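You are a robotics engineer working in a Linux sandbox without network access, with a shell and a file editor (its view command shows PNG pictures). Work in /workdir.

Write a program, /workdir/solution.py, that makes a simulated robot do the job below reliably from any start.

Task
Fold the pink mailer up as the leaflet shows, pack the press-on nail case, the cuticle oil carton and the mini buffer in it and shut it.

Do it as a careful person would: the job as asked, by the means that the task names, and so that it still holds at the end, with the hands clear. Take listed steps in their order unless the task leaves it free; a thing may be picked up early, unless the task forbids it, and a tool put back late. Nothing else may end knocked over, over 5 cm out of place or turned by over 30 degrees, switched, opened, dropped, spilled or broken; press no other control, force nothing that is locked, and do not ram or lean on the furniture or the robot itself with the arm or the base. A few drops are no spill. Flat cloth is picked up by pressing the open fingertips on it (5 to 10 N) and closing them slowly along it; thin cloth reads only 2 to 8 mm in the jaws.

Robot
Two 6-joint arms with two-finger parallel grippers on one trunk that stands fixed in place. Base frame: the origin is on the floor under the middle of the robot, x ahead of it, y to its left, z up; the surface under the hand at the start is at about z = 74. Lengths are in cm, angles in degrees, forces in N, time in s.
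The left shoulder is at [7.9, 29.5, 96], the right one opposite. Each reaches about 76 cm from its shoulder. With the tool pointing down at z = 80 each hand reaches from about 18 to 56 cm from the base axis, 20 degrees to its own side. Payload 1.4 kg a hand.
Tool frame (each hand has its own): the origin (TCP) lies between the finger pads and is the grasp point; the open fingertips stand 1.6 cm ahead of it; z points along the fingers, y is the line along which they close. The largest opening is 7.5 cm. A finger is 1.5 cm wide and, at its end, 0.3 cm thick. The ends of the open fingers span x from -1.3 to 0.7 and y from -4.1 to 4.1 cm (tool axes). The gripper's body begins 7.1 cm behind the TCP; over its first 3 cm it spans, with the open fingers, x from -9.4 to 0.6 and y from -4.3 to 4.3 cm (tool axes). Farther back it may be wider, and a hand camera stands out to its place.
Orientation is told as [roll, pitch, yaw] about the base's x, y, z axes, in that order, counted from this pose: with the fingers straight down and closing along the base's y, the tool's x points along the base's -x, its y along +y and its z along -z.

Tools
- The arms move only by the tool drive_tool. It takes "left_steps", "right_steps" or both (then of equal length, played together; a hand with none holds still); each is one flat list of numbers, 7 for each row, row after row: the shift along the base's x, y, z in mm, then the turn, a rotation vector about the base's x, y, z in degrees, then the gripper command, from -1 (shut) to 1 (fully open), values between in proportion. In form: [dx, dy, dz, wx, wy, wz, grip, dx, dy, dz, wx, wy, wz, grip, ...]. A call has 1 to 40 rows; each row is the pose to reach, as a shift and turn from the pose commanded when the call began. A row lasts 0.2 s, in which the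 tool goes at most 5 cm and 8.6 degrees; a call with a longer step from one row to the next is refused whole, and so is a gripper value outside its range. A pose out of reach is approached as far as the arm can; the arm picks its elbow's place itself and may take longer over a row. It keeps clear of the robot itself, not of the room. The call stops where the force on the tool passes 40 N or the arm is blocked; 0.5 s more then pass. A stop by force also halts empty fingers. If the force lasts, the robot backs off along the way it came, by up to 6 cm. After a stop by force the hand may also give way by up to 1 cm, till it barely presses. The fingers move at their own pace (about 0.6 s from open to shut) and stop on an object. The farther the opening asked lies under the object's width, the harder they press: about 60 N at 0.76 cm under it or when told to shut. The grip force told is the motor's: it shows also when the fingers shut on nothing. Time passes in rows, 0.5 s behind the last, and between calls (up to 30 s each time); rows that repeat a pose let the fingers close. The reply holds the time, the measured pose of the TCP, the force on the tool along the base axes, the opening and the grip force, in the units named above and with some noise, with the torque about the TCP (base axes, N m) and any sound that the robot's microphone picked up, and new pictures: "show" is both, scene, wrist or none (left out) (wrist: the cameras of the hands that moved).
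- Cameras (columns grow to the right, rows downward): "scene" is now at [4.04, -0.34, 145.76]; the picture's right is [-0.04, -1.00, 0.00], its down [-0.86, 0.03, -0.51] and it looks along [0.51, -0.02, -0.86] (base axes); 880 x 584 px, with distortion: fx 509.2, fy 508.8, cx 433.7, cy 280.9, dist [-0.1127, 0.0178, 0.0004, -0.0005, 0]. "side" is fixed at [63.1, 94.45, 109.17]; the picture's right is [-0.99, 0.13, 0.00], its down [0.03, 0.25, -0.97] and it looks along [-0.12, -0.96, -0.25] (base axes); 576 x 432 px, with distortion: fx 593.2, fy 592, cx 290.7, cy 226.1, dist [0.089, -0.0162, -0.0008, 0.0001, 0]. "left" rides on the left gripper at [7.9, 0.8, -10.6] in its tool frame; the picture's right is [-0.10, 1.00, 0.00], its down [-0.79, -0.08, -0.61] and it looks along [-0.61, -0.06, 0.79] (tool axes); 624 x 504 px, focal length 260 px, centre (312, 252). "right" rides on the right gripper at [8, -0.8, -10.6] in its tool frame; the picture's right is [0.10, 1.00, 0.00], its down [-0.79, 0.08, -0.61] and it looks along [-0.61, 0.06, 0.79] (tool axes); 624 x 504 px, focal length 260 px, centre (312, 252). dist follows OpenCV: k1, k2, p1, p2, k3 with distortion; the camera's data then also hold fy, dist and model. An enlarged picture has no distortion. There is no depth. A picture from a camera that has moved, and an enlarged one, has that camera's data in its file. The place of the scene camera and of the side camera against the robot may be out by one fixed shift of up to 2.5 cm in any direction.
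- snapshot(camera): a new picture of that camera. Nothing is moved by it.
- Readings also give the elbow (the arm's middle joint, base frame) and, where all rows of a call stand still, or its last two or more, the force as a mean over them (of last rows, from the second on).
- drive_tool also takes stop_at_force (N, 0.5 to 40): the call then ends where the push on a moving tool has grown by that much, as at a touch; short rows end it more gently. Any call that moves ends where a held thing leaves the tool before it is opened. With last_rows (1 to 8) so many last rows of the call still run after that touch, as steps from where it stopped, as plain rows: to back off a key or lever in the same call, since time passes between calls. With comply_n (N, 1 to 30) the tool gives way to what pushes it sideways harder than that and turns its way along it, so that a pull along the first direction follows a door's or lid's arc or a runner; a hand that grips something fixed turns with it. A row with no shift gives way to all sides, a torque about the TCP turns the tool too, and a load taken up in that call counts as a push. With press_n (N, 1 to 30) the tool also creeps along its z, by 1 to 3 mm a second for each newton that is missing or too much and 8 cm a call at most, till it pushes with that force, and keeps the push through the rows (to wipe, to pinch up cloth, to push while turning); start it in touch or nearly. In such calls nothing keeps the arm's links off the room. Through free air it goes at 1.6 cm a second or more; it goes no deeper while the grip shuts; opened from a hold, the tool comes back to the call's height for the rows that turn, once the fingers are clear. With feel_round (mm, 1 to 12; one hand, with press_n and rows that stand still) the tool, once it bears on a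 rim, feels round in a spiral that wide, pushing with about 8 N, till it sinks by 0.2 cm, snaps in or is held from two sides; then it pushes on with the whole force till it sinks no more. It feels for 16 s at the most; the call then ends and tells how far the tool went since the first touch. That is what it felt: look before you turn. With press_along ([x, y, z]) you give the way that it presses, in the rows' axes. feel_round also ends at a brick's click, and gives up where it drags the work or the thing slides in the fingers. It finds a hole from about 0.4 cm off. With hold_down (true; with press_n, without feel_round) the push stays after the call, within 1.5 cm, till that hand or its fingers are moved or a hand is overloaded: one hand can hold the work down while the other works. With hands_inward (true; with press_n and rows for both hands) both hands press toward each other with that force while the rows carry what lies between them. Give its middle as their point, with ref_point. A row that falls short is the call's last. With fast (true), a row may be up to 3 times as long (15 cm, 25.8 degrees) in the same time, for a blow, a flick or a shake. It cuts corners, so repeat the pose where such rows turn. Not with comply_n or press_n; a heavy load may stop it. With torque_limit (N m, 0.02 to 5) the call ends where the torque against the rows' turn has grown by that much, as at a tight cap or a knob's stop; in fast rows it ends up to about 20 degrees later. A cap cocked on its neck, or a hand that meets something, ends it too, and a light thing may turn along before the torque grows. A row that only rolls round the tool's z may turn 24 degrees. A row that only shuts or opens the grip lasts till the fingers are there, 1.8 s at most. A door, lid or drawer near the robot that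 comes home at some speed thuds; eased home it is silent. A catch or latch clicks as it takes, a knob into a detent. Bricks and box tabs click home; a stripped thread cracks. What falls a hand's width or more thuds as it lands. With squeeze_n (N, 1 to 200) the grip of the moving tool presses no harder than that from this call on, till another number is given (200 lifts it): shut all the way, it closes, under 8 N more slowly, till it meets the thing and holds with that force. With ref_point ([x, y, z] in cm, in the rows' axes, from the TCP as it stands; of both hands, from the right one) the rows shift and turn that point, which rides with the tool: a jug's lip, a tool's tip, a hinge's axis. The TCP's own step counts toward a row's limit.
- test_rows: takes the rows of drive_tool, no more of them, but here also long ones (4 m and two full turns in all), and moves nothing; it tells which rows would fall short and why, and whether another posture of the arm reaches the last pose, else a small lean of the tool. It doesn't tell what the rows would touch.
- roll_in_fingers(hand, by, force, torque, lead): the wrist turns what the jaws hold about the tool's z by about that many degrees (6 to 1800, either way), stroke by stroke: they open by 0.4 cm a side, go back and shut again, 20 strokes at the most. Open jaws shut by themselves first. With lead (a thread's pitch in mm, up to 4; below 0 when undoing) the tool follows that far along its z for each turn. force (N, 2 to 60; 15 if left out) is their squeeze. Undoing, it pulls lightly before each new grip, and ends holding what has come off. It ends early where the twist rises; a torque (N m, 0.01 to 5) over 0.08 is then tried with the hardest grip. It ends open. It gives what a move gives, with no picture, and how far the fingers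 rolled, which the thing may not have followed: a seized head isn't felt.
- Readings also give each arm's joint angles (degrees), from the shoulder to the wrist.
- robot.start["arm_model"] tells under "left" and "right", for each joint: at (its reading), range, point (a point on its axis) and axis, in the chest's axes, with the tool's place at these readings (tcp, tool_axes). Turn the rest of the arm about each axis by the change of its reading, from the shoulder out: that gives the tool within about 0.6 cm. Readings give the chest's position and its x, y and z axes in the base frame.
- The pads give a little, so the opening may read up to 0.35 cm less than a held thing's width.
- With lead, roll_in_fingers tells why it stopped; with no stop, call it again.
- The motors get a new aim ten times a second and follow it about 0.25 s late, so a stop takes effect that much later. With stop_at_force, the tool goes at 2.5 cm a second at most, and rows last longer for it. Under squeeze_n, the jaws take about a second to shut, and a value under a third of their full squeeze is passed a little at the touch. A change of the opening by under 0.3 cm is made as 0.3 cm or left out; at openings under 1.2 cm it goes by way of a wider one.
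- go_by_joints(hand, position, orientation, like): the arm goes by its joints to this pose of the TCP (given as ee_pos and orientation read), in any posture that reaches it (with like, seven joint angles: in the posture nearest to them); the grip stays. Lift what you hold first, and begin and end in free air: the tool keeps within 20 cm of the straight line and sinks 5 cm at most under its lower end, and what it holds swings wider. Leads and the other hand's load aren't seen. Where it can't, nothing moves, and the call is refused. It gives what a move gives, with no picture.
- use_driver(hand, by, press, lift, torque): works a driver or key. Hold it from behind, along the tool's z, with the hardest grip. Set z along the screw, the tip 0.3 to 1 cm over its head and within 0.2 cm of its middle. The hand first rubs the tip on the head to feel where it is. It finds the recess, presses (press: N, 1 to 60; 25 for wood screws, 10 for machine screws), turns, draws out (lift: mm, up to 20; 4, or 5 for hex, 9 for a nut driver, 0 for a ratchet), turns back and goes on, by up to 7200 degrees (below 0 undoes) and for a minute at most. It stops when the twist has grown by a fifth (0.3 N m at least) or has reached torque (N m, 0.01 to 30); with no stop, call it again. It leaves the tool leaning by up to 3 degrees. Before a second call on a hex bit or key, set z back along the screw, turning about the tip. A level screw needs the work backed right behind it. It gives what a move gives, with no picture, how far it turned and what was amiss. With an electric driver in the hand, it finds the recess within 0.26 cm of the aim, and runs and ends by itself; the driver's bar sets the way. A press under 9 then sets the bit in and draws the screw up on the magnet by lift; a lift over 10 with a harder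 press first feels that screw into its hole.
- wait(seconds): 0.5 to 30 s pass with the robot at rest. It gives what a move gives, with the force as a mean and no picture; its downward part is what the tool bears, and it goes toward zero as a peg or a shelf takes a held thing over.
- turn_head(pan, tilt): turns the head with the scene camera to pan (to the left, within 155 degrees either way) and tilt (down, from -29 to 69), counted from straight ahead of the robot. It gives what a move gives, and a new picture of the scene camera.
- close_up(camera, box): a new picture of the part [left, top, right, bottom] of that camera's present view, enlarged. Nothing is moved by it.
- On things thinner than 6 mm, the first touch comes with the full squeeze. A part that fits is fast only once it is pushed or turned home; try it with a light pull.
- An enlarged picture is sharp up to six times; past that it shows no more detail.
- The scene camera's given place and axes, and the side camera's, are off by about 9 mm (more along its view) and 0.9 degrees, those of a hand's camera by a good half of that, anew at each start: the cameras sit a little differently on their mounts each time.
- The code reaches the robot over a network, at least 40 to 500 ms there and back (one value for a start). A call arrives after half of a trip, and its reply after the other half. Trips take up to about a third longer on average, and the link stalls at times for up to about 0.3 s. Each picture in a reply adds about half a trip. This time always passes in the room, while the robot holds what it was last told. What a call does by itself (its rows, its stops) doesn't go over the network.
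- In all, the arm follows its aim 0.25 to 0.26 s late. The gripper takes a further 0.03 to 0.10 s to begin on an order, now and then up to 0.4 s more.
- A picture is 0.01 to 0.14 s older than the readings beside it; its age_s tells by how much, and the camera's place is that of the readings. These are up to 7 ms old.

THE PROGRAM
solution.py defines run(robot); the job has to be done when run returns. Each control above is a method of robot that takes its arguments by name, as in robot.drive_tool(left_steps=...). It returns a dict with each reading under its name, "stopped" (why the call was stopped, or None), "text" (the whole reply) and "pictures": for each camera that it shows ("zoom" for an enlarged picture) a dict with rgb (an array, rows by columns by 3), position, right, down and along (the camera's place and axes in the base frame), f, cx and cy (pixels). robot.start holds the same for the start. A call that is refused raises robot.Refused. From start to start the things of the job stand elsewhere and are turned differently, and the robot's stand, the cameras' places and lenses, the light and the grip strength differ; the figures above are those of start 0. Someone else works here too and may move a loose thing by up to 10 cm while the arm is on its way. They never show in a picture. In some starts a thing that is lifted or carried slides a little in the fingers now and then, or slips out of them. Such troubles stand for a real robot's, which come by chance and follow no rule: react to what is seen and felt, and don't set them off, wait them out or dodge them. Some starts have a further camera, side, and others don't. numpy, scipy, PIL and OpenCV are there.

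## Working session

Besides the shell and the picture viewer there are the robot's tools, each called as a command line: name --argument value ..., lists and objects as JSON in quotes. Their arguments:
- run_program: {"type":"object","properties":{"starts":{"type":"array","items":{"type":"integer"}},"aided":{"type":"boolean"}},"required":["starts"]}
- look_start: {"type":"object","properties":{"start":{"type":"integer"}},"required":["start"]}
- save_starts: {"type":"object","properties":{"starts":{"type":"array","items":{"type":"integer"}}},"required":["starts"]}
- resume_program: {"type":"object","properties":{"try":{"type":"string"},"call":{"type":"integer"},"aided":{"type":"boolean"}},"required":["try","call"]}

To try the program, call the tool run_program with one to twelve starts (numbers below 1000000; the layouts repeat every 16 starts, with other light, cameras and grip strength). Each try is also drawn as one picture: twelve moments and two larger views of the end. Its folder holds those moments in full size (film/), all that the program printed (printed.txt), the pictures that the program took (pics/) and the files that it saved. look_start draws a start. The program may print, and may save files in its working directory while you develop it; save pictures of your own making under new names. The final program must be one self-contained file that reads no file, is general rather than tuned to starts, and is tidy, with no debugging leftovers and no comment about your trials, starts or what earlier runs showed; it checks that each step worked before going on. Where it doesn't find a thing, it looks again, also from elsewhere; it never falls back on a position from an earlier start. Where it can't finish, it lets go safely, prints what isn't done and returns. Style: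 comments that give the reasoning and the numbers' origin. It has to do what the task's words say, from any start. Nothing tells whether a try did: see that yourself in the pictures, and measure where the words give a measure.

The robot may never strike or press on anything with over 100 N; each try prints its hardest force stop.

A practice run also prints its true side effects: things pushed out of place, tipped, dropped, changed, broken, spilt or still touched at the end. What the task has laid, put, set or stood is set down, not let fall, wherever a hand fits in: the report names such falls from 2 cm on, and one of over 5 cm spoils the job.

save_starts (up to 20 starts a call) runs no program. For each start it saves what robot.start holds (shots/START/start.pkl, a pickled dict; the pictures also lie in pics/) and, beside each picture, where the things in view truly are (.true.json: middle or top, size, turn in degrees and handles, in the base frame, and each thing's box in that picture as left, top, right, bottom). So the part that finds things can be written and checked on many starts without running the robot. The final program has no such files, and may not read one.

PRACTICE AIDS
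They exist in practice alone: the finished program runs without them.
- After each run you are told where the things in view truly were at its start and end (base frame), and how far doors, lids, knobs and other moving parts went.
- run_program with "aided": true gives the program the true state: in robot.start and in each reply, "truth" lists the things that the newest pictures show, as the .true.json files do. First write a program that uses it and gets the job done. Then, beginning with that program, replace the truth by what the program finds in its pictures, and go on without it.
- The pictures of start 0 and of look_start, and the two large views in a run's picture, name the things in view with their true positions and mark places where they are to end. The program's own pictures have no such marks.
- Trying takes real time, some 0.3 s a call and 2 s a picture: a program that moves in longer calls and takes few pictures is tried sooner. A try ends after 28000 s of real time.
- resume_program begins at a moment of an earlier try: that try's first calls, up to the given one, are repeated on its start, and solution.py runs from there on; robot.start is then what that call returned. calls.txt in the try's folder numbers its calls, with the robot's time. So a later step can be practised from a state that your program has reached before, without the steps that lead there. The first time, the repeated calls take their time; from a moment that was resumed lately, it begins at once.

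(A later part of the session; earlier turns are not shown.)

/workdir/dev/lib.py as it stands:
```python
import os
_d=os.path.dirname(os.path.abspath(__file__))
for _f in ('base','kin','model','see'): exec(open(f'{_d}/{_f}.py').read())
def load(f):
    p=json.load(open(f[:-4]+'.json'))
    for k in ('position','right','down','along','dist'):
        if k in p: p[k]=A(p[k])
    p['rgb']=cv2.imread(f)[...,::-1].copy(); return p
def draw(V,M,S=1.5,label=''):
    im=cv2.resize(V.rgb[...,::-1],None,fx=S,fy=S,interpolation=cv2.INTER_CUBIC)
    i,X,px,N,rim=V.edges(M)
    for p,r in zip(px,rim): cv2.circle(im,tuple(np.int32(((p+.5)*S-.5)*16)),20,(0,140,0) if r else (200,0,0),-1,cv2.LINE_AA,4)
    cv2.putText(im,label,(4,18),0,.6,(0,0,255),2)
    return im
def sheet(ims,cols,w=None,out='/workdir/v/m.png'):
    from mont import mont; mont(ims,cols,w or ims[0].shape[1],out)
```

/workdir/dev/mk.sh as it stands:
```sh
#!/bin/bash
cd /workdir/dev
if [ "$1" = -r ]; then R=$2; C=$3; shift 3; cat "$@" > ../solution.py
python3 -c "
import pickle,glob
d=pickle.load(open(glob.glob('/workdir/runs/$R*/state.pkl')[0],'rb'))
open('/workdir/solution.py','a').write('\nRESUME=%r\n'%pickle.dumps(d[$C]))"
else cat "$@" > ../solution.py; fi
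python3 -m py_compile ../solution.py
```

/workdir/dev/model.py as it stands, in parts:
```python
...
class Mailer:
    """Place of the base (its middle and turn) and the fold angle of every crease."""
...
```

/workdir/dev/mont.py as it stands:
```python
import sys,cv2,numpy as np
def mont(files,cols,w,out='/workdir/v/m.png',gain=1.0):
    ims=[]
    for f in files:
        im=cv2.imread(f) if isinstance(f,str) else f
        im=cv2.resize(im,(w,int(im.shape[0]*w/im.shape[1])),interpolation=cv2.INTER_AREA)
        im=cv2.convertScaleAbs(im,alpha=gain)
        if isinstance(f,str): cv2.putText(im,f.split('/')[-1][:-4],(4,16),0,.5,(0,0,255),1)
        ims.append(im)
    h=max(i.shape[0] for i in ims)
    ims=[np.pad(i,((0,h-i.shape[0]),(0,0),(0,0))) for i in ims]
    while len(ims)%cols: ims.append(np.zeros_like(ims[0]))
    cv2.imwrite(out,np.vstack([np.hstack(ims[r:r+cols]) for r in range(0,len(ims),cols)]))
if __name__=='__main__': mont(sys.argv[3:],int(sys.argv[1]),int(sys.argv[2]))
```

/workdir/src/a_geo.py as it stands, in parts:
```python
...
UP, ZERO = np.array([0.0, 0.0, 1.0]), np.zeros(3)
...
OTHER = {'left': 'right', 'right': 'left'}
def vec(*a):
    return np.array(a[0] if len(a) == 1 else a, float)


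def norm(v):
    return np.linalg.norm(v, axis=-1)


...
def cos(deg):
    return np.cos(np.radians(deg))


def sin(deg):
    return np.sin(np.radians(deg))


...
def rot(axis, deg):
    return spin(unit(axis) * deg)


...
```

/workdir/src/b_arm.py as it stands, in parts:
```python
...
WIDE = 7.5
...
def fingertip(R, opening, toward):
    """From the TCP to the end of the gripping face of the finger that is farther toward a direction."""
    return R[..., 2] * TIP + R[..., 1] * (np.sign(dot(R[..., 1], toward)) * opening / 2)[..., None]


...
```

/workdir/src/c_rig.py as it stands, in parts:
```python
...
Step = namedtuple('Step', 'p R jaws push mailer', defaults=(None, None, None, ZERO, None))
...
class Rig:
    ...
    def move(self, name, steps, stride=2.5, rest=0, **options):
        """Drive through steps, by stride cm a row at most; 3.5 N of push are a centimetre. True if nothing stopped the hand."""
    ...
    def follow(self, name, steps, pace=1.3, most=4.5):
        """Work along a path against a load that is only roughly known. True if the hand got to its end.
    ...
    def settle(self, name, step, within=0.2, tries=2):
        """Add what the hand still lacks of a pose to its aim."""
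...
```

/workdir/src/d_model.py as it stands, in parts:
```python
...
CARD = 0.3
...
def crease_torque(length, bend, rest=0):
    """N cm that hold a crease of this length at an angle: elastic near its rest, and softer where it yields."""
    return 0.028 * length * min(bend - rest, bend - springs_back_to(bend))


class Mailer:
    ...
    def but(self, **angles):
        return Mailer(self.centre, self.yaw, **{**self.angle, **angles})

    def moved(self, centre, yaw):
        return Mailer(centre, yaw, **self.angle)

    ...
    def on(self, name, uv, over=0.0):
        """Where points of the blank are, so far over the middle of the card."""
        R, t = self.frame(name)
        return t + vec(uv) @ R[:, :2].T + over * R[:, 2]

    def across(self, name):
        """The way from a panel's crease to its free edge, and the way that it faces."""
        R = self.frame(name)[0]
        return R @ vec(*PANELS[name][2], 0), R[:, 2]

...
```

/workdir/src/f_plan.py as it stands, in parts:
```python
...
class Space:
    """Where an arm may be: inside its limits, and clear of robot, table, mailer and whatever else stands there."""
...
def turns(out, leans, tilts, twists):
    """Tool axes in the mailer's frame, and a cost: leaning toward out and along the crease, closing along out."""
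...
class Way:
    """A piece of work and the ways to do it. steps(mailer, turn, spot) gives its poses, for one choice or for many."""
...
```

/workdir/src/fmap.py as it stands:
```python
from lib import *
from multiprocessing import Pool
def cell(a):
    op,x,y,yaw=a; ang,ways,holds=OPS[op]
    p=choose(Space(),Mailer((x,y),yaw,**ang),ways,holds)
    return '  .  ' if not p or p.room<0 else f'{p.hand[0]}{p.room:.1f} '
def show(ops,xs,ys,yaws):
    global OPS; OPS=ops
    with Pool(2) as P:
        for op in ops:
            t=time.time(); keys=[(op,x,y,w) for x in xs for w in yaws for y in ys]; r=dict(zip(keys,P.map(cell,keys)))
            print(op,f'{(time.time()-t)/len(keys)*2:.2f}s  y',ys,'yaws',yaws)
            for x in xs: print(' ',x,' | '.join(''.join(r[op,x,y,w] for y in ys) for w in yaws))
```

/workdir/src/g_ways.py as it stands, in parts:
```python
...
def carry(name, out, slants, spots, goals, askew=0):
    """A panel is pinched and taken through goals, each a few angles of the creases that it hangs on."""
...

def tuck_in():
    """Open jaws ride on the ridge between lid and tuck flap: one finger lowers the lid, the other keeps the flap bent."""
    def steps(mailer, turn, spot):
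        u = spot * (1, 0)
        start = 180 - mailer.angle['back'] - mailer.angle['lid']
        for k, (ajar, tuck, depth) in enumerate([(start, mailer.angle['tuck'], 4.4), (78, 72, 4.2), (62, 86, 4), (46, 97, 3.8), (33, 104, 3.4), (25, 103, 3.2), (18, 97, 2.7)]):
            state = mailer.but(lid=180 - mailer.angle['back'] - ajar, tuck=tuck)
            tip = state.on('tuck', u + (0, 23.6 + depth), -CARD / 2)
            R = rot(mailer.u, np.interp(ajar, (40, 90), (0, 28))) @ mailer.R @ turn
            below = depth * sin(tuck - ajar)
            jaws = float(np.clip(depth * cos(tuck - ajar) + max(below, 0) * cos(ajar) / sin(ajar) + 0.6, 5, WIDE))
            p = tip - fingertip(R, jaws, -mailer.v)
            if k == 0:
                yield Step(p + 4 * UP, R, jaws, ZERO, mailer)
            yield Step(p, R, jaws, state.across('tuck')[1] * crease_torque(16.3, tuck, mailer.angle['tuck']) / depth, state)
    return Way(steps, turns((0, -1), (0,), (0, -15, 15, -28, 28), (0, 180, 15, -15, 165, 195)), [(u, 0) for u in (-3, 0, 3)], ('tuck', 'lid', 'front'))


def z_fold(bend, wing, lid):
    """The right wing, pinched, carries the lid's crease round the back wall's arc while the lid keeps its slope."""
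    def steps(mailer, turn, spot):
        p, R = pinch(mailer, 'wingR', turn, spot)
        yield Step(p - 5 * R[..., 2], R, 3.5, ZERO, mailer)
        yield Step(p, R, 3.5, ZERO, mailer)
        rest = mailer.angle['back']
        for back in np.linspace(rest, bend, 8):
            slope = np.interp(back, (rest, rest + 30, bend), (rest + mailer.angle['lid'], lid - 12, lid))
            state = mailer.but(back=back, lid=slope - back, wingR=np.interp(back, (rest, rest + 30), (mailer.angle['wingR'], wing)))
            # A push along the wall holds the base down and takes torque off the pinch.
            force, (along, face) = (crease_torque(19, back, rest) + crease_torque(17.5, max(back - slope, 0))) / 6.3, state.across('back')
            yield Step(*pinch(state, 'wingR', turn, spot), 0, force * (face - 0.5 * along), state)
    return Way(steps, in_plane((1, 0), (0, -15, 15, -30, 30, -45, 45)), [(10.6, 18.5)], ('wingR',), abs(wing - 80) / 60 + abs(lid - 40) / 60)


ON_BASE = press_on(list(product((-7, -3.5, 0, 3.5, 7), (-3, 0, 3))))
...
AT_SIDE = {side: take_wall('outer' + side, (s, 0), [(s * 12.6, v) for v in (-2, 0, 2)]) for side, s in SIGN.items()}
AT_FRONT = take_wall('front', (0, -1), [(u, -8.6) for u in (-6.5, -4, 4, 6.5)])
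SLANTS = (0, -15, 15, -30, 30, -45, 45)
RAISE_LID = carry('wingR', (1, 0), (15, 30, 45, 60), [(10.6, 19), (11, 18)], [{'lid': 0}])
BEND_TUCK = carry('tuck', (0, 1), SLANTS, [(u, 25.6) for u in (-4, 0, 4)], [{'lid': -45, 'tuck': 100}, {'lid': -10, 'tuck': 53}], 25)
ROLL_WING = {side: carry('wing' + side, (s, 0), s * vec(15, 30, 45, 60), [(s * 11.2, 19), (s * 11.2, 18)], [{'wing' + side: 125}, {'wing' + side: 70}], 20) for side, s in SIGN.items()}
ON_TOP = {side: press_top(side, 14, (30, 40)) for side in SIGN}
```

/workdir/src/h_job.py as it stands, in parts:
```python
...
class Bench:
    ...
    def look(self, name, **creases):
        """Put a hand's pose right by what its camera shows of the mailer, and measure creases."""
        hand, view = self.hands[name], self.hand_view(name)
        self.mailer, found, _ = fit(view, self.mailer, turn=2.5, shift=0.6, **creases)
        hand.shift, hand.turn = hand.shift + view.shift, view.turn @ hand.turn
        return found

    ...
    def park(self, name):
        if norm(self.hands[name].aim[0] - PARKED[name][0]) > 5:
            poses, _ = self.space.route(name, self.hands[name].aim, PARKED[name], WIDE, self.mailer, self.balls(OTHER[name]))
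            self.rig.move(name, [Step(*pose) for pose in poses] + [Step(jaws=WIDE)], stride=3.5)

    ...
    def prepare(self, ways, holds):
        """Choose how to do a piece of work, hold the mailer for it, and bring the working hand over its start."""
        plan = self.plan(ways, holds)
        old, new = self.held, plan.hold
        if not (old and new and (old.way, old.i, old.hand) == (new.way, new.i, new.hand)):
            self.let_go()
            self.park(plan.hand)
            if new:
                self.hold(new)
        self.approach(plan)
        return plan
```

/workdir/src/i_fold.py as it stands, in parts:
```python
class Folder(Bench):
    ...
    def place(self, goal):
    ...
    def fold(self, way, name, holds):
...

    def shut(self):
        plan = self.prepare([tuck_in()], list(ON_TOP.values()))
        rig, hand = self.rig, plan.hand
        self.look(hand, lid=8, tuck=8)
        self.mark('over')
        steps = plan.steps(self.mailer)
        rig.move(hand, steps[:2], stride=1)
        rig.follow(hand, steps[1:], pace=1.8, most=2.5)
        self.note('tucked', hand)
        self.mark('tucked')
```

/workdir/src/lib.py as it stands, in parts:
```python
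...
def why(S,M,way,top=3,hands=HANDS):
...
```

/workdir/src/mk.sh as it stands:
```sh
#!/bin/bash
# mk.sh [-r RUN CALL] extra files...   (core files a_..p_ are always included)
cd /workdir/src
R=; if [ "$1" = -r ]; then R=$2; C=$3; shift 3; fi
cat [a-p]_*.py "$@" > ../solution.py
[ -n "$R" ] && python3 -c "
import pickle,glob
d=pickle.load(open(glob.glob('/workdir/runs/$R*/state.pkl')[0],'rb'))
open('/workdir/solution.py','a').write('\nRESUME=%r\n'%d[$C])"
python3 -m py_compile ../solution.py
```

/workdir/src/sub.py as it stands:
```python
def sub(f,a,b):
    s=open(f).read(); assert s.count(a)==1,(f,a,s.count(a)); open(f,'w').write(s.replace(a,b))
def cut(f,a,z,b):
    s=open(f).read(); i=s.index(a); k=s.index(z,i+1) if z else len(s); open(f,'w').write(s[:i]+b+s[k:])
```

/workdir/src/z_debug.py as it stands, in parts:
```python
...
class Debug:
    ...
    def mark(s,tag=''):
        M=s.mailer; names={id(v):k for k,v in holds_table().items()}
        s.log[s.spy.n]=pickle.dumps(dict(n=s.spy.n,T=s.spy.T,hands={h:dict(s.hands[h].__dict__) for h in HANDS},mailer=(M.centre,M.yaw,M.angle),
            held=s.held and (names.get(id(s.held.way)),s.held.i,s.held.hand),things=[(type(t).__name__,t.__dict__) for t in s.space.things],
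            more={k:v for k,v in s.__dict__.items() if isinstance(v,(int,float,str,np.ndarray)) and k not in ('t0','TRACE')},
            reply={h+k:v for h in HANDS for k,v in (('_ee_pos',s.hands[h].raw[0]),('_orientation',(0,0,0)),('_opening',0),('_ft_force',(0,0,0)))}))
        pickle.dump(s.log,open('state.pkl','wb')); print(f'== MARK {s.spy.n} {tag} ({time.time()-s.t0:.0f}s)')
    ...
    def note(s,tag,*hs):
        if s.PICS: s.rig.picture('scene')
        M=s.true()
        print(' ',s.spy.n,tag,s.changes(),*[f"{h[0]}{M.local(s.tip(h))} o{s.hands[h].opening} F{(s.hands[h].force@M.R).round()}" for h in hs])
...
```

```bash
cd /workdir/src; cat > e.py <<'E'
from sub import *
cut('g_ways.py','def tuck_in():','def z_fold',"""def raise_lid():
    \"\"\"Shut fingers come down behind the ridge between lid and tuck flap and push the lid upright.\"\"\"
    def steps(mailer, turn, spot):
        R, rest = mailer.R @ turn, mailer.angle['lid']
        for k, angle in enumerate(np.linspace(rest, 15, 6)):
            state = mailer.but(lid=angle)
            p = state.on('lid', spot) + 0.4 * R[..., 2] + 0.5 * mailer.v
            if k == 0:
                yield Step(p + 2 * mailer.v - 6 * R[..., 2], R, 0, ZERO, mailer)
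                yield Step(p + 2 * mailer.v, R, 0, ZERO, mailer)
            yield Step(p, R, 0, ZERO, state)
    return Way(steps, turns((0, 1), (12, 0, 24), (0, -15, 15, -30, 30), (0, 180)), [(u, 23.6) for u in (-3, 0, 3)], ('lid', 'tuck'))


def tuck_in():
    \"\"\"Open jaws ride on that ridge: one finger lowers the lid, the other keeps the flap bent so that it passes the front wall.\"\"\"
    def steps(mailer, turn, spot):
        rest = mailer.angle['lid']
        for k, lid in enumerate([rest] + [a for a in (0, 20, 38, 52, 62, 71) if a > rest + 8]):
            tuck, depth = np.interp(lid, (62, 71), (113, 104)), np.interp(lid, (20, 71), (4, 2.6))
            state, lean = mailer.but(lid=lid, tuck=tuck), np.interp(lid, (-15, 45), (30, 0))
            R = rot(-mailer.u, lean) @ mailer.R @ turn
            # The opening at which the other fingertip meets the lid, by the law of sines.
            jaws = depth * sin(tuck) / cos(lid + lean) + CARD
            p = state.on('tuck', spot + (0, depth), -CARD / 2) - fingertip(R, jaws, -mailer.v)
            if k == 0:
                yield Step(p - 5.5 * R[..., 2], R, jaws, ZERO, mailer)
                yield Step(p - 3 * R[..., 2], R, jaws, ZERO, mailer)
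            yield Step(p, R, min(jaws, WIDE), state.across('tuck')[1] * crease_torque(16.3, tuck, mailer.angle['tuck']) / depth, state)
    return Way(steps, turns((0, 1), (0,), (0, -15, 15, -28, 28), (0, 180)), [(u, 23.6) for u in (-3, 0, 3)], ('tuck', 'lid', 'front'))


""")
cut('g_ways.py','RAISE_LID =','ROLL_WING',"""BEND_TUCK = carry('tuck', (0, 1), SLANTS, [(u, 25.6) for u in (-4, 0, 4)], [{'lid': -85, 'tuck': 140}, {'lid': -55, 'tuck': 78}], 25)
""")
E
python3 e.py; cat > t.py <<'E'
from fmap import *
B=dict(front=90,back=90,**{n+s:90 for n in ('fear','bear','outer','top','inner','wing') for s in 'LR'})
H=[AT_FRONT,*AT_SIDE.values()]
show({'tuckB':(dict(front=88,back=72,wingL=90,wingR=90,lid=-55),[BEND_TUCK],[ON_BASE,AT_FRONT]),'tuck':({**B,'lid':-59},[BEND_TUCK],H),'raise':({**B,'lid':-59,'tuck':72},[raise_lid()],H),'shut':({**B,'lid':-12,'tuck':72},[tuck_in()],[])},(42,37,32,28),(-4,-12,-20),(-70,-90,-110,-130,-150,-170))
why(Space(),Mailer((37,-12),-150,**B,lid=-59),BEND_TUCK,2,['right']);why(Space(),Mailer((37,-12),-150,**B,lid=-12,tuck=72),tuck_in(),2)
E
export OMP_NUM_THREADS=1 OPENBLAS_NUM_THREADS=1; python3 t.py
```

```text
tuckB 0.23s  y (-4, -12, -20) yaws (-70, -90, -110, -130, -150, -170)
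  42   .    .    .   |   .    .    .   |   .    .    .   |   .    .    .   | r1.8 r0.6   .   | r2.5 r1.9 r1.5 
  37   .    .    .   |   .    .    .   |   .    .    .   | r0.6   .    .   | r1.9 r0.6   .   | r2.5 r1.9 r1.6 
  32   .    .    .   |   .    .    .   |   .    .    .   | r0.6   .    .   | r1.9 r0.7 r0.1  | r2.4 r1.9 r1.4 
  28   .    .    .   |   .    .    .   |   .    .    .   | r0.6   .    .   | r1.9 r1.2   .   | r1.3 r1.1   .  
tuck 0.05s  y (-4, -12, -20) yaws (-70, -90, -110, -130, -150, -170)
  42   .    .    .   |   .    .    .   |   .    .    .   | r0.6 r0.2   .   | r1.9 r1.9 r0.5  | r2.0 r1.7 r0.5 
  37   .    .    .   |   .    .    .   |   .    .    .   | r0.6 r0.6   .   | r1.9 r1.9 r0.6  | r2.0 r2.0 r1.0 
  32 l0.6 l0.6   .   |   .    .    .   | r0.3   .    .   | r1.9 r0.6   .   | r2.0 r1.9 r1.1  | r1.5 r1.5 r1.6 
  28 l0.6 l0.6 l0.6  |   .    .    .   | r0.6   .    .   | r1.9 r0.8   .   | r1.9 r1.9 r0.7  | r1.2 r1.2 r1.0 
raise 0.06s  y (-4, -12, -20) yaws (-70, -90, -110, -130, -150, -170)
  42   .    .    .   |   .    .    .   |   .    .    .   | r0.2   .    .   | r0.5   .    .   | r0.5 r0.0 r0.0 
  37   .    .    .   |   .    .    .   |   .    .    .   | r0.2 r0.2   .   | r0.5 r0.2   .   | r0.5 r0.1   .  
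  32 l0.1   .    .   |   .    .    .   |   .  r0.0   .   | r0.5   .    .   | r0.5 r0.2   .   | r0.5 r0.5   .  
  28   .    .    .   |   .    .    .   | r0.0 r0.0 r0.0  |   .    .    .   | r0.3 r0.0   .   | r0.5 r0.5   .  
shut 0.03s  y (-4, -12, -20) yaws (-70, -90, -110, -130, -150, -170)
  42   .    .    .   |   .    .    .   |   .    .    .   | r2.5 r1.1   .   | r2.5 r2.5 r2.5  | r2.5 r2.5 r2.5 
  37   .    .    .   |   .    .    .   |   .    .    .   | r2.5 r2.5 r0.5  | r2.5 r2.5 r2.5  | r2.5 r2.5 r2.5 
  32 l2.4 l2.5   .   |   .    .    .   | r1.3 r0.0   .   | r2.5 r2.5 r1.6  | r2.5 r2.5 r2.5  | r2.5 r2.5 r2.5 
  28 l2.5 l2.5 l2.5  |   .    .    .   | r2.5 r1.3   .   | r2.5 r2.4 r1.7  | r2.5 r2.5 r2.1  | r2.5 r2.5 r2.5 
   r 22 z [-0.5 -0.5 -0.7] x [ 0.9 -0.3 -0.4] [ 0.  25.6] tuck 1.9@6[-0 -1 -5.] lid 2.3@5[0 0 1.] wingR 3.1@5[  8   0 -12.]
   r 34 z [-0.7 -0.4 -0.6] x [ 0.7 -0.4 -0.6] [ 0.  25.6] tuck 0.6@4[-0 -1 -5.] wingR 1.4@5[-1  3 -8.] lid 2.1@5[0 0 1.]
   l 24 z [-0.5 -0.4 -0.8] x [-0.9  0.2  0.4] [-3.  23.6] reach -31.8@0 J4 -1.9@5 tuck -0.6@5[-8 -1 -8.]
   l 25 z [-0.5 -0.4 -0.8] x [-0.9  0.2  0.4] [ 0.  23.6] reach -32.5@0 tuck -0.1@8[-5 -1 -4.] lid -0.1@8[-6 -1 -5.]
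   r 28 z [-0.5 -0.4 -0.8] x [ 0.9 -0.2 -0.4] [ 0.  23.6] lid 2.9@3[  8   0 -12.] tuck 3.3@6[  8   0 -12.] wingR 3.8@4[  8   0 -12.]
   r 17 z [-0.3 -0.5 -0.8] x [ 1.  -0.1 -0.2] [ 3.  23.6] J4 2.9@0 tuck 4.3@7[-0  1 -5.] lid 4.3@7[-0  1 -5.]
```

```bash
cd /workdir/src; sed -i "s/np.interp(lid, (-15, 45), (30, 0))/np.interp(lid, (-30, 45), (40, 0))/" g_ways.py; cat > t.py <<'E'
from fmap import *
B=dict(front=90,back=90,**{n+s:90 for n in ('fear','bear','outer','top','inner','wing') for s in 'LR'})
H=[AT_FRONT,*AT_SIDE.values()]
W={l:carry('tuck', (0, 1), SLANTS, [(u, 25.6) for u in (-4, 0, 4)], [{'lid': -85, 'tuck': 140}, {'lid': l, 'tuck': 75}], 25) for l in (-20,0,12)}
show({**{l:({**B,'lid':-59},[w],H) for l,w in W.items()},'shut':({**B,'lid':-28,'tuck':72},[tuck_in()],[])},(42,37,32),(-4,-12,-20),(-130,-150,-170,-190))
M=Mailer((37,-12),-160,**B,lid=-59)
why(Space(),M,W[0],3,['right']);why(Space(),M.but(tuck=72),raise_lid(),3,['right'])
E
export OMP_NUM_THREADS=1 OPENBLAS_NUM_THREADS=1; python3 t.py
```

```text
-20 0.06s  y (-4, -12, -20) yaws (-130, -150, -170, -190)
  42 r0.6 r0.2   .   | r0.6 r0.5 r0.5  | r0.5 r0.5   .   |   .    .    .  
  37 r0.6 r0.6   .   | r0.6 r0.6 r0.5  | r0.3 r0.1 r0.5  |   .    .    .  
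  32 r0.8 r0.6   .   | r0.6 r0.6 r0.4  | r0.4 r0.4 r0.5  |   .    .    .  
0 0.05s  y (-4, -12, -20) yaws (-130, -150, -170, -190)
  42   .  r0.2   .   |   .    .    .   |   .    .    .   |   .    .    .  
  37 r0.4 r0.5   .   |   .    .    .   |   .    .    .   |   .    .    .  
  32 r0.5 r0.5   .   |   .  r0.3   .   |   .    .    .   |   .    .    .  
12 0.04s  y (-4, -12, -20) yaws (-130, -150, -170, -190)
  42 r0.1   .    .   |   .    .    .   |   .    .    .   |   .    .    .  
  37   .    .    .   |   .    .    .   |   .    .    .   |   .    .    .  
  32   .    .    .   |   .    .    .   |   .    .    .   |   .    .    .  
shut 0.03s  y (-4, -12, -20) yaws (-130, -150, -170, -190)
  42   .    .    .   | r2.5 r2.5 r0.4  | r2.5 r2.5 r2.5  | r2.5 r2.5 r2.5 
  37 r1.5   .    .   | r2.5 r2.5 r1.5  | r2.5 r2.5 r2.5  | r2.5 r2.5 r2.5 
  32 r2.5 r0.8   .   | r2.5 r2.5 r1.6  | r2.5 r2.5 r2.4  | r2.5 r2.5 r2.5 
   r 22 z [-0.5 -0.5 -0.7] x [ 0.9 -0.3 -0.4] [ 0.  25.6] J5 1.6@8 tuck 1.9@4[-0 -1 -5.] lid 2.3@5[0 0 1.]
   r 34 z [-0.7 -0.4 -0.6] x [ 0.7 -0.4 -0.6] [ 0.  25.6] tuck 0.6@4[-0 -1 -5.] wingR 1.4@5[-1  3 -8.] J5 2.1@8
   r 23 z [-0.5 -0.5 -0.7] x [ 0.9 -0.3 -0.4] [ 4.  25.6] wingR -0.1@5[-1  3 -8.] J5 1.9@8 tuck 1.9@4[-0 -1 -5.]
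   r 77 z [-0.3 -0.4 -0.9] x [ 1.  -0.1 -0.2] [ 3.  23.6] tuck 1.4@2[-1  3 -8.] J4 4.3@0 wingR 5.6@6[-1 -1 -8.]
   r 76 z [-0.3 -0.4 -0.9] x [ 1.  -0.1 -0.2] [ 0.  23.6] tuck 1.4@2[-1  3 -8.] J4 4.0@0 wingR 4.2@7[  8   0 -12.]
   r 75 z [-0.3 -0.4 -0.9] x [ 1.  -0.1 -0.2] [-3.  23.6] tuck 1.4@2[-1  3 -8.] J4 3.6@0 wingR 3.7@7[  8   0 -12.]
```

```bash
cd /workdir/src; cat > e.py <<'E'
from sub import *
cut('i_fold.py','    def shut(self):',None,"""    def lift_lid(self):
        plan = self.prepare([raise_lid()], [AT_FRONT, *AT_SIDE.values()])
        rig, hand = self.rig, plan.hand
        self.look(hand, lid=8, tuck=8)
        steps = plan.steps(self.mailer)
        rig.move(hand, steps, stride=1.5)
        self.note('raised', hand)
        rig.move(hand, [steps[-3], Step(steps[-3].p - 6 * steps[-3].R[:, 2])])
        self.mailer = self.mailer.but(lid=-12)
        self.look(hand, lid=8, tuck=8)

    def shut(self):
        plan = self.prepare([tuck_in()], [])
        rig, hand = self.rig, plan.hand
        self.look(hand, lid=8, tuck=8)
        self.mark('over')
        steps = plan.steps(self.mailer)
        rig.move(hand, steps[:2], stride=1)
        rig.settle(hand, steps[1])
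        rig.follow(hand, steps[1:], pace=1.8, most=2.5)
        self.note('tucked', hand)
        self.mark('tucked')
""")
sub('h_job.py',"""            self.park(plan.hand)
            if new:""","""            self.park(plan.hand if new else OTHER[plan.hand])
            if new:""")
E
python3 e.py; cat > x1.py <<'E'
class Job(Debug,Folder): pass
class Tray:
    def gap(s,X):
        off=np.maximum(vec(41,8,60)-X,X-vec(58,31,76.2)); return norm(np.maximum(off,0))+np.minimum(off.max(-1),0)
def run(robot):
    j=Job(robot); rig=j.rig; j.space.things=[Tray()]
    j.place(j.mailer.moved((38,-6),-158)); j.mark('placed')
    j.fold(BEND_TUCK,'tuck',[AT_FRONT]); j.mark('tuck')
    j.lift_lid(); j.mark('raised')
    j.TRACE=True
    j.shut()
E
./mk.sh -r 090 680 z_debug.py x1.py
```

```text
(no output)
```

resume_program --try "090_start3" --call 680 --aided true

```text
start 3: the program crashed; ended at 1213 s after 49 calls; force stops 0; side effects: nail mailer front is still touched; picture: runs/091_start3/film.png
truly, at the start (base frame, cm): pink mailer middle [39.0, -27.4, 74.1], turned -127.0 degrees; press-on nail case middle [49.9, 13.0, 75.2], turned -179.0 degrees; pink mailer inside top [39.3, -27.7, 74.3], turned -127.0 degrees; cuticle oil carton middle [49.8, 20.2, 75.2], turned -179.0 degrees; mini buffer middle [49.7, 25.8, 75.2], turned -179.0 degrees; pink mailer left front ear middle [39.2, -12.4, 74.1], turned to -0.0 degrees (shut 90.0, open 0.0); pink mailer front wall middle [31.8, -21.9, 74.1], turned to 0.0 degrees (shut 90.0, open 0.0); pink mailer left outer wall middle [46.8, -17.1, 74.1], turned to -0.0 degrees (shut 90.0, open 0.0); pink mailer left wall top middle [49.0, -14.3, 74.1], turned to 0.0 degrees (shut 90.0, open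 0.0); pink mailer right front ear middle [24.5, -31.6, 74.1], turned to -0.0 degrees (shut 90.0, open 0.0); pink mailer left inner wall middle [51.0, -11.6, 74.1], turned to 0.0 degrees (shut 90.0, open 0.0); pink mailer right outer wall middle [31.1, -37.8, 74.1], turned to -0.0 degrees (shut 90.0, open 0.0); pink mailer left back ear middle [53.4, -23.2, 74.1], turned to 0.0 degrees (shut 90.0, open 0.0); pink mailer back wall middle [46.2, -32.9, 74.1], turned to -0.0 degrees (shut 90.0, open 0.0); pink mailer right wall top middle [29.0, -40.5, 74.1], turned to 0.0 degrees (shut 90.0, open 0.0); pink mailer right inner wall middle [26.9, -43.3, 74.1], turned to 0.0 degrees (shut 90.0, open 0.0)
truly, at the end (base frame, cm): pink mailer middle [37.6, -6.0, 74.2], turned -156.0 degrees; press-on nail case middle [49.6, 13.7, 75.2], turned 178.0 degrees; pink mailer inside top [37.7, -6.4, 74.4], turned -156.0 degrees; cuticle oil carton middle [49.8, 20.9, 75.2], turned 178.0 degrees; mini buffer middle [49.9, 26.5, 75.2], turned 178.0 degrees; pink mailer front wall middle [35.2, -0.7, 77.4], turned to 91.1 degrees (shut 90.0, open 0.0); pink mailer left front ear middle [45.0, 0.8, 77.2], turned to 89.5 degrees (shut 90.0, open 0.0); pink mailer left inner wall middle [45.9, -2.3, 77.5], turned to 94.1 degrees (shut 90.0, open 0.0); pink mailer left outer wall middle [46.6, -2.0, 77.4], turned to 89.6 degrees (shut 90.0, open 0.0); pink mailer left wall top middle [46.3, -2.2, 80.6], turned to 85.2 degrees (shut 90.0, open 0.0); pink mailer tuck flap middle [41.7, -15.2, 93.2], turned to 52.1 degrees (shut 90.0, open 0.0); pink mailer back wall middle [40.0, -11.4, 77.3], turned to 90.0 degrees (shut 90.0, open 0.0); pink mailer right lid wing middle [32.5, -15.5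, 86.7], turned to 94.0 degrees (shut 90.0, open 0.0); pink mailer right wall top middle [28.9, -10.0, 80.5], turned to 90.7 degrees (shut 90.0, open 0.0); pink mailer right outer wall middle [28.6, -10.1, 77.4], turned to 89.6 degrees (shut 90.0, open 0.0); pink mailer lid middle [41.1, -13.9, 85.6], turned to -26.6 degrees (shut 90.0, open 0.0)
truly, parts that move: pink mailer left front ear turns from 90 (shut) to 0 (open) degrees: -0 at the start, -0 to 89.5 on the way, 89.5 at the end; pink mailer front wall turns from 90 (shut) to 0 (open) degrees: 0 at the start, 0 to 91.2 on the way, 91.1 at the end; pink mailer left outer wall turns from 90 (shut) to 0 (open) degrees: -0 at the start, -0 to 89.6 on the way, 89.6 at the end; pink mailer left wall top turns from 90 (shut) to 0 (open) degrees: 0 at the start, 0 to 85.5 on the way, 85.2 at the end; pink mailer right front ear turns from 90 (shut) to 0 (open) degrees: -0 at the start, -0 to -0 on the way, -0 at the end; pink mailer left inner wall turns from 90 (shut) to 0 (open) degrees: 0 at the start, 0 to 94.6 on the way, 94.1 at the end; pink mailer right outer wall turns from 90 (shut) to 0 (open) degrees: -0 at the start, -0 to 89.6 on the way, 89.6 at the end; pink mailer left back ear turns from 90 (shut) to 0 (open) degrees: 0 at the start, 0 to 89.5 on the way, 89.5 at the end
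  680 PLAN room 2.5 right spot[ 4.  -8.6] z[-0.1  0.2 -1. ] x[ 0.3 -0.9 -0.3] | hold None
  691 pinched [ 37.6 -11.5]-90  r[ 4.5 -5.7  2.7] o0.23 F[-2.  4.  0.]
  693 held [37.1 -6.3]-157  r[ 4.  -5.3  2.7] o0.23 F[5. 4. 9.]
== MARK 696 placed (46s)
  696 PLAN room 0.9 right spot[ 4.  25.6] z[-0.3  0.4 -0.9] x[ 1.   0.1 -0.2] | hold left spot[-4.  -8.6] z[-0. -0. -1.] x[1. 0. 0.]
  706 pinched [37.5 -6.6]-156  l[-3.9 -5.9  2.5] o0.19 F[-0.  2.  0.]
  707 held [37.5 -6.6]-156  l[-3.9 -5.9  2.5] o0.19 F[-0.  2.  0.]
  709 look r q0.94 fix[-1.4  1.4 -0.2][ 5. -4.  1.] lid~2 tuck~50 [37.6 -6.6]-156 lid=2 tuck=46
   >> 710 right hand out of reach, approached as far as the arm can: row 2 (row 2: the arm would meet the other arm; short by 1.8 cm and 8.0 degrees)
   >> 711 right hand out of reach, approached as far as the arm can: row 1 (row 1: the arm would meet the other arm; short by 1.4 cm and 7.0 degrees)
   >> 712 right hand out of reach, approached as far as the arm can: row 1 (row 1: the arm would meet the other arm; short by 1.3 cm and 7.0 degrees)
  714 pinched [37.6 -6.6]-156 lid=-6 tuck=40 r[ 6.5  5.7 21.6] o0.0 F[3. 4. 0.]
  716  [37.6 -6.6]-156 lid=-8 tuck=54 r[ 7.1 10.1 16.8] o0.0 F[-4. -4.  4.]
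  718  [37.6 -6.6]-156 lid=-39 tuck=87 r[ 7.4 14.9 13.6] o0.0 F[-3. -1.  5.]
  720  [37.5 -6. ]-156 TILT 1 lid=-71 tuck=105 r[ 7.4 18.6  8.8] o0.0 F[1. 3. 9.]
  722  [37.6 -6. ]-156 TILT 1 lid=-58 tuck=83 r[ 7.1 17.3 10. ] o0.0 F[ 2. -1.  0.]
  724  [37.6 -6. ]-156 TILT 1 lid=-46 tuck=53 r[ 7.  16.2 11.4] o0.0 F[-0. -2. -3.]
  726  [37.6 -6. ]-156 TILT 1 lid=-27 r[ 6.9 15.6 13.2] o0.0 F[ 6. -3. -1.]
  729 look r q0.90 fix[-0.2  0.4  0. ][ 2. -5. -0.] lid~-29 tuck~52 [37.6 -6. ]-156 TILT 1 
== MARK 729 tuck (158s)
Traceback (most recent call last):
  File "solution.py", line 1508, in run
    j.lift_lid(); j.mark('raised')
    ~~~~~~~~~~^^
  File "solution.py", line 1401, in lift_lid
    plan = self.prepare([raise_lid()], [AT_FRONT, *AT_SIDE.values()])
  File "solution.py", line 1172, in prepare
    plan = self.plan(ways, holds)
  File "solution.py", line 1496, in plan
    plan=super().plan(ways,holds); M=s.mailer
  File "solution.py", line 1167, in plan
    raise Failed('the hands have no room')
<run_path>.Failed: the hands have no room
```

```bash
cd /workdir/src; cat > x1.py <<'E'
class Job(Debug,Folder): pass
class Tray:
    def gap(s,X):
        off=np.maximum(vec(41,8,60)-X,X-vec(58,31,76.2)); return norm(np.maximum(off,0))+np.minimum(off.max(-1),0)
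def run(robot):
    j=Job(robot); rig=j.rig; j.space.things=[Tray()]
    j.fold(carry('tuck', (0, 1), SLANTS, [(u, 25.6) for u in (-4, 0, 4)], [{'lid': -85, 'tuck': 145}, {'lid': -40, 'tuck': 80}], -25),'tuck',[AT_FRONT]); j.mark('tuck')
    j.TRACE=True
    try: j.lift_lid(); j.mark('raised')
    except Failed: pass
    j.shut()
E
./mk.sh -r 091 729 z_debug.py x1.py
```

```text
(no output)
```

resume_program --try "091_start3" --call 729 --aided true

```text
start 3: the program ran to its end; ended at 1274 s after 48 calls; force stops 0; side effects: nail mailer lid is still touched; picture: runs/092_start3/film.png
truly, at the start (base frame, cm): pink mailer middle [39.0, -27.4, 74.1], turned -127.0 degrees; press-on nail case middle [49.9, 13.0, 75.2], turned -179.0 degrees; pink mailer inside top [39.3, -27.7, 74.3], turned -127.0 degrees; cuticle oil carton middle [49.8, 20.2, 75.2], turned -179.0 degrees; mini buffer middle [49.7, 25.8, 75.2], turned -179.0 degrees; pink mailer left front ear middle [39.2, -12.4, 74.1], turned to -0.0 degrees (shut 90.0, open 0.0); pink mailer front wall middle [31.8, -21.9, 74.1], turned to 0.0 degrees (shut 90.0, open 0.0); pink mailer left outer wall middle [46.8, -17.1, 74.1], turned to -0.0 degrees (shut 90.0, open 0.0); pink mailer left wall top middle [49.0, -14.3, 74.1], turned to 0.0 degrees (shut 90.0, open 0.0); pink mailer right front ear middle [24.5, -31.6, 74.1], turned to -0.0 degrees (shut 90.0, open 0.0); pink mailer left inner wall middle [51.0, -11.6, 74.1], turned to 0.0 degrees (shut 90.0, open 0.0); pink mailer right outer wall middle [31.1, -37.8, 74.1], turned to -0.0 degrees (shut 90.0, open 0.0); pink mailer left back ear middle [53.4, -23.2, 74.1], turned to 0.0 degrees (shut 90.0, open 0.0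); pink mailer back wall middle [46.2, -32.9, 74.1], turned to -0.0 degrees (shut 90.0, open 0.0); pink mailer right wall top middle [29.0, -40.5, 74.1], turned to 0.0 degrees (shut 90.0, open 0.0); pink mailer right inner wall middle [26.9, -43.3, 74.1], turned to 0.0 degrees (shut 90.0, open 0.0)
truly, at the end (base frame, cm): pink mailer middle [38.9, -9.7, 74.1], turned -173.0 degrees; press-on nail case middle [49.6, 13.7, 75.2], turned 178.0 degrees; pink mailer inside top [38.9, -10.1, 74.3], turned -173.0 degrees; cuticle oil carton middle [49.8, 20.9, 75.2], turned 178.0 degrees; mini buffer middle [49.9, 26.5, 75.2], turned 178.0 degrees; pink mailer tuck flap middle [38.0, -2.1, 78.9], turned to 49.9 degrees (shut 90.0, open 0.0); pink mailer front wall middle [38.2, -3.9, 77.3], turned to 90.7 degrees (shut 90.0, open 0.0); pink mailer lid middle [38.9, -9.7, 80.7], turned to 86.2 degrees (shut 90.0, open 0.0); pink mailer left lid wing middle [47.5, -8.5, 78.4], turned to 91.2 degrees (shut 90.0, open 0.0); pink mailer left wall top middle [48.3, -8.5, 80.5], turned to 85.2 degrees (shut 90.0, open 0.0); pink mailer left inner wall middle [48.0, -8.6, 77.4], turned to 94.1 degrees (shut 90.0, open 0.0); pink mailer left outer wall middle [48.7, -8.5, 77.3], turned to 89.6 degrees (shut 90.0, open 0.0); pink mailer left back ear middle [48.7, -11.7, 77.1], turned to 89.5 degrees (shut 90.0, open 0.0); pink mailer back wall middle [39.6, -15.5, 77.3], turned to 91.2 degrees (shut 90.0, open 0.0); pink mailer right lid wing middle [30.4, -10.6, 78.4], turned to 93.8 degrees (shut 90.0, open 0.0); pink mailer right wall top middle [29.4, -10.8, 80.4], turned to 90.6 degrees (shut 90.0, open 0.0)
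truly, parts that move: pink mailer left front ear turns from 90 (shut) to 0 (open) degrees: -0 at the start, -0 to -0 on the way, -0 at the end; pink mailer front wall turns from 90 (shut) to 0 (open) degrees: 0 at the start, 0 to 91.2 on the way, 90.7 at the end; pink mailer left outer wall turns from 90 (shut) to 0 (open) degrees: -0 at the start, -0 to 89.6 on the way, 89.6 at the end; pink mailer left wall top turns from 90 (shut) to 0 (open) degrees: 0 at the start, 0 to 85.5 on the way, 85.2 at the end; pink mailer right front ear turns from 90 (shut) to 0 (open) degrees: -0 at the start, -0 to -0 on the way, -0 at the end; pink mailer left inner wall turns from 90 (shut) to 0 (open) degrees: 0 at the start, 0 to 94.6 on the way, 94.1 at the end; pink mailer right outer wall turns from 90 (shut) to 0 (open) degrees: -0 at the start, -0 to 89.6 on the way, 89.6 at the end; pink mailer left back ear turns from 90 (shut) to 0 (open) degrees: 0 at the start, 0 to 89.5 on the way, 89.5 at the end
  729 PLAN room 1.0 right spot[ 0.  25.6] z[-0.5  0.6 -0.7] x[ 0.9  0.3 -0.4] | hold left spot[-4.  -8.6] z[-0. -0. -1.] x[ 1. -0.  0.]
  731 look r q0.93 fix[-0.7  0.8  0.6][ 3. -6.  0.] lid~-27 tuck~51 [37.6 -6. ]-156 TILT 1 
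  736 pinched [37.7 -6. ]-155 TILT 1 lid=-21 tuck=56 r[ 0.  10.6 18.6] o0.0 F[ 0. -2. -4.]
  738  [37.7 -6. ]-155 TILT 1  r[ 0.6 13.2 15.4] o0.0 F[-0.  1.  3.]
  740  [37.7 -6. ]-155 TILT 1 lid=2 tuck=62 r[-0.1 14.6 12.3] o0.0 F[ 0. -0.  5.]
  742  [38.2 -5.5]-156 TILT 1 back=87 lid=24 tuck=56 r[-1.7 16.1 12.5] o0.0 F[ 7.  5. 24.]
  744  [38.  -5.5]-156 TILT 1 back=90 lid=19 r[-0.  15.9 11.4] o0.0 F[-2.  0. -3.]
  746  [38.  -5.5]-156 TILT 1 lid=8 r[ 0.5 14.5 13.8] o0.0 F[-1.  2. -3.]
  748  [38.1 -5.5]-156 TILT 1 lid=6 r[ 0.6 12.4 16.1] o0.0 F[ 0.  1. -4.]
  751 look r q0.91 fix[-1.3  1.3  0.1][ 4. -4. -0.] lid~5 tuck~57 [38.1 -5.5]-156 TILT 1 
== MARK 751 tuck (68s)
  751 PLAN room 2.5 right spot[-3.  23.6] z[-0.3  0.  -1. ] x[ 1.  -0.  -0.3] | hold None
  757 look r q0.93 fix[-0.5  1.   0.2][ 2. -6. -0.] lid~7 tuck~55 [38.2 -5.5]-156 
== MARK 757 over (89s)
    li5/42 tu113/76 T19 l-0.4 F1,-0,6
    li20/67 tu113/76 T32 l-0.2 F0,-0,5
    li20/51 tu113/62  l0.8 F7,3,-0
    li38/51 tu113/60  l1.3 F9,4,-0
    li38/56 tu113/59  l1.7 F8,6,-0
    li52/64 tu113/56  l1.7 F-0,1,4
    li71/80 tu104/56  l0.0 F-1,-1,5
    li71/86 tu104/50  l0.3 F0,-3,8
  777 tucked [38.9 -9.7]-173 lid=86 tuck=50 r[-1.9 -8.4  6.5] o7.49 F[ 0. -3.  8.]
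== MARK 777 tucked (121s)
```

```bash
cd /workdir; ls runs/092_start3/pics | grep png | tail -14; ls runs/092_start3/film; python3 dev/mont.py 4 420 $(ls runs/092_start3/pics/*right.png | tail -9 | head -8)
```

```text
818_scene.png
820_scene.png
822_scene.png
825_right.png
831_right.png
836_right.png
838_right.png
840_right.png
842_right.png
844_right.png
846_right.png
848_right.png
850_right.png
851_scene.png
00_1117s.png
01_1176s.png
02_1222s.png
03_1224s.png
04_1226s.png
05_1228s.png
06_1228s.png
07_1230s.png
08_1231s.png
09_1233s.png
10_1274s.png
11_1274s.png
```

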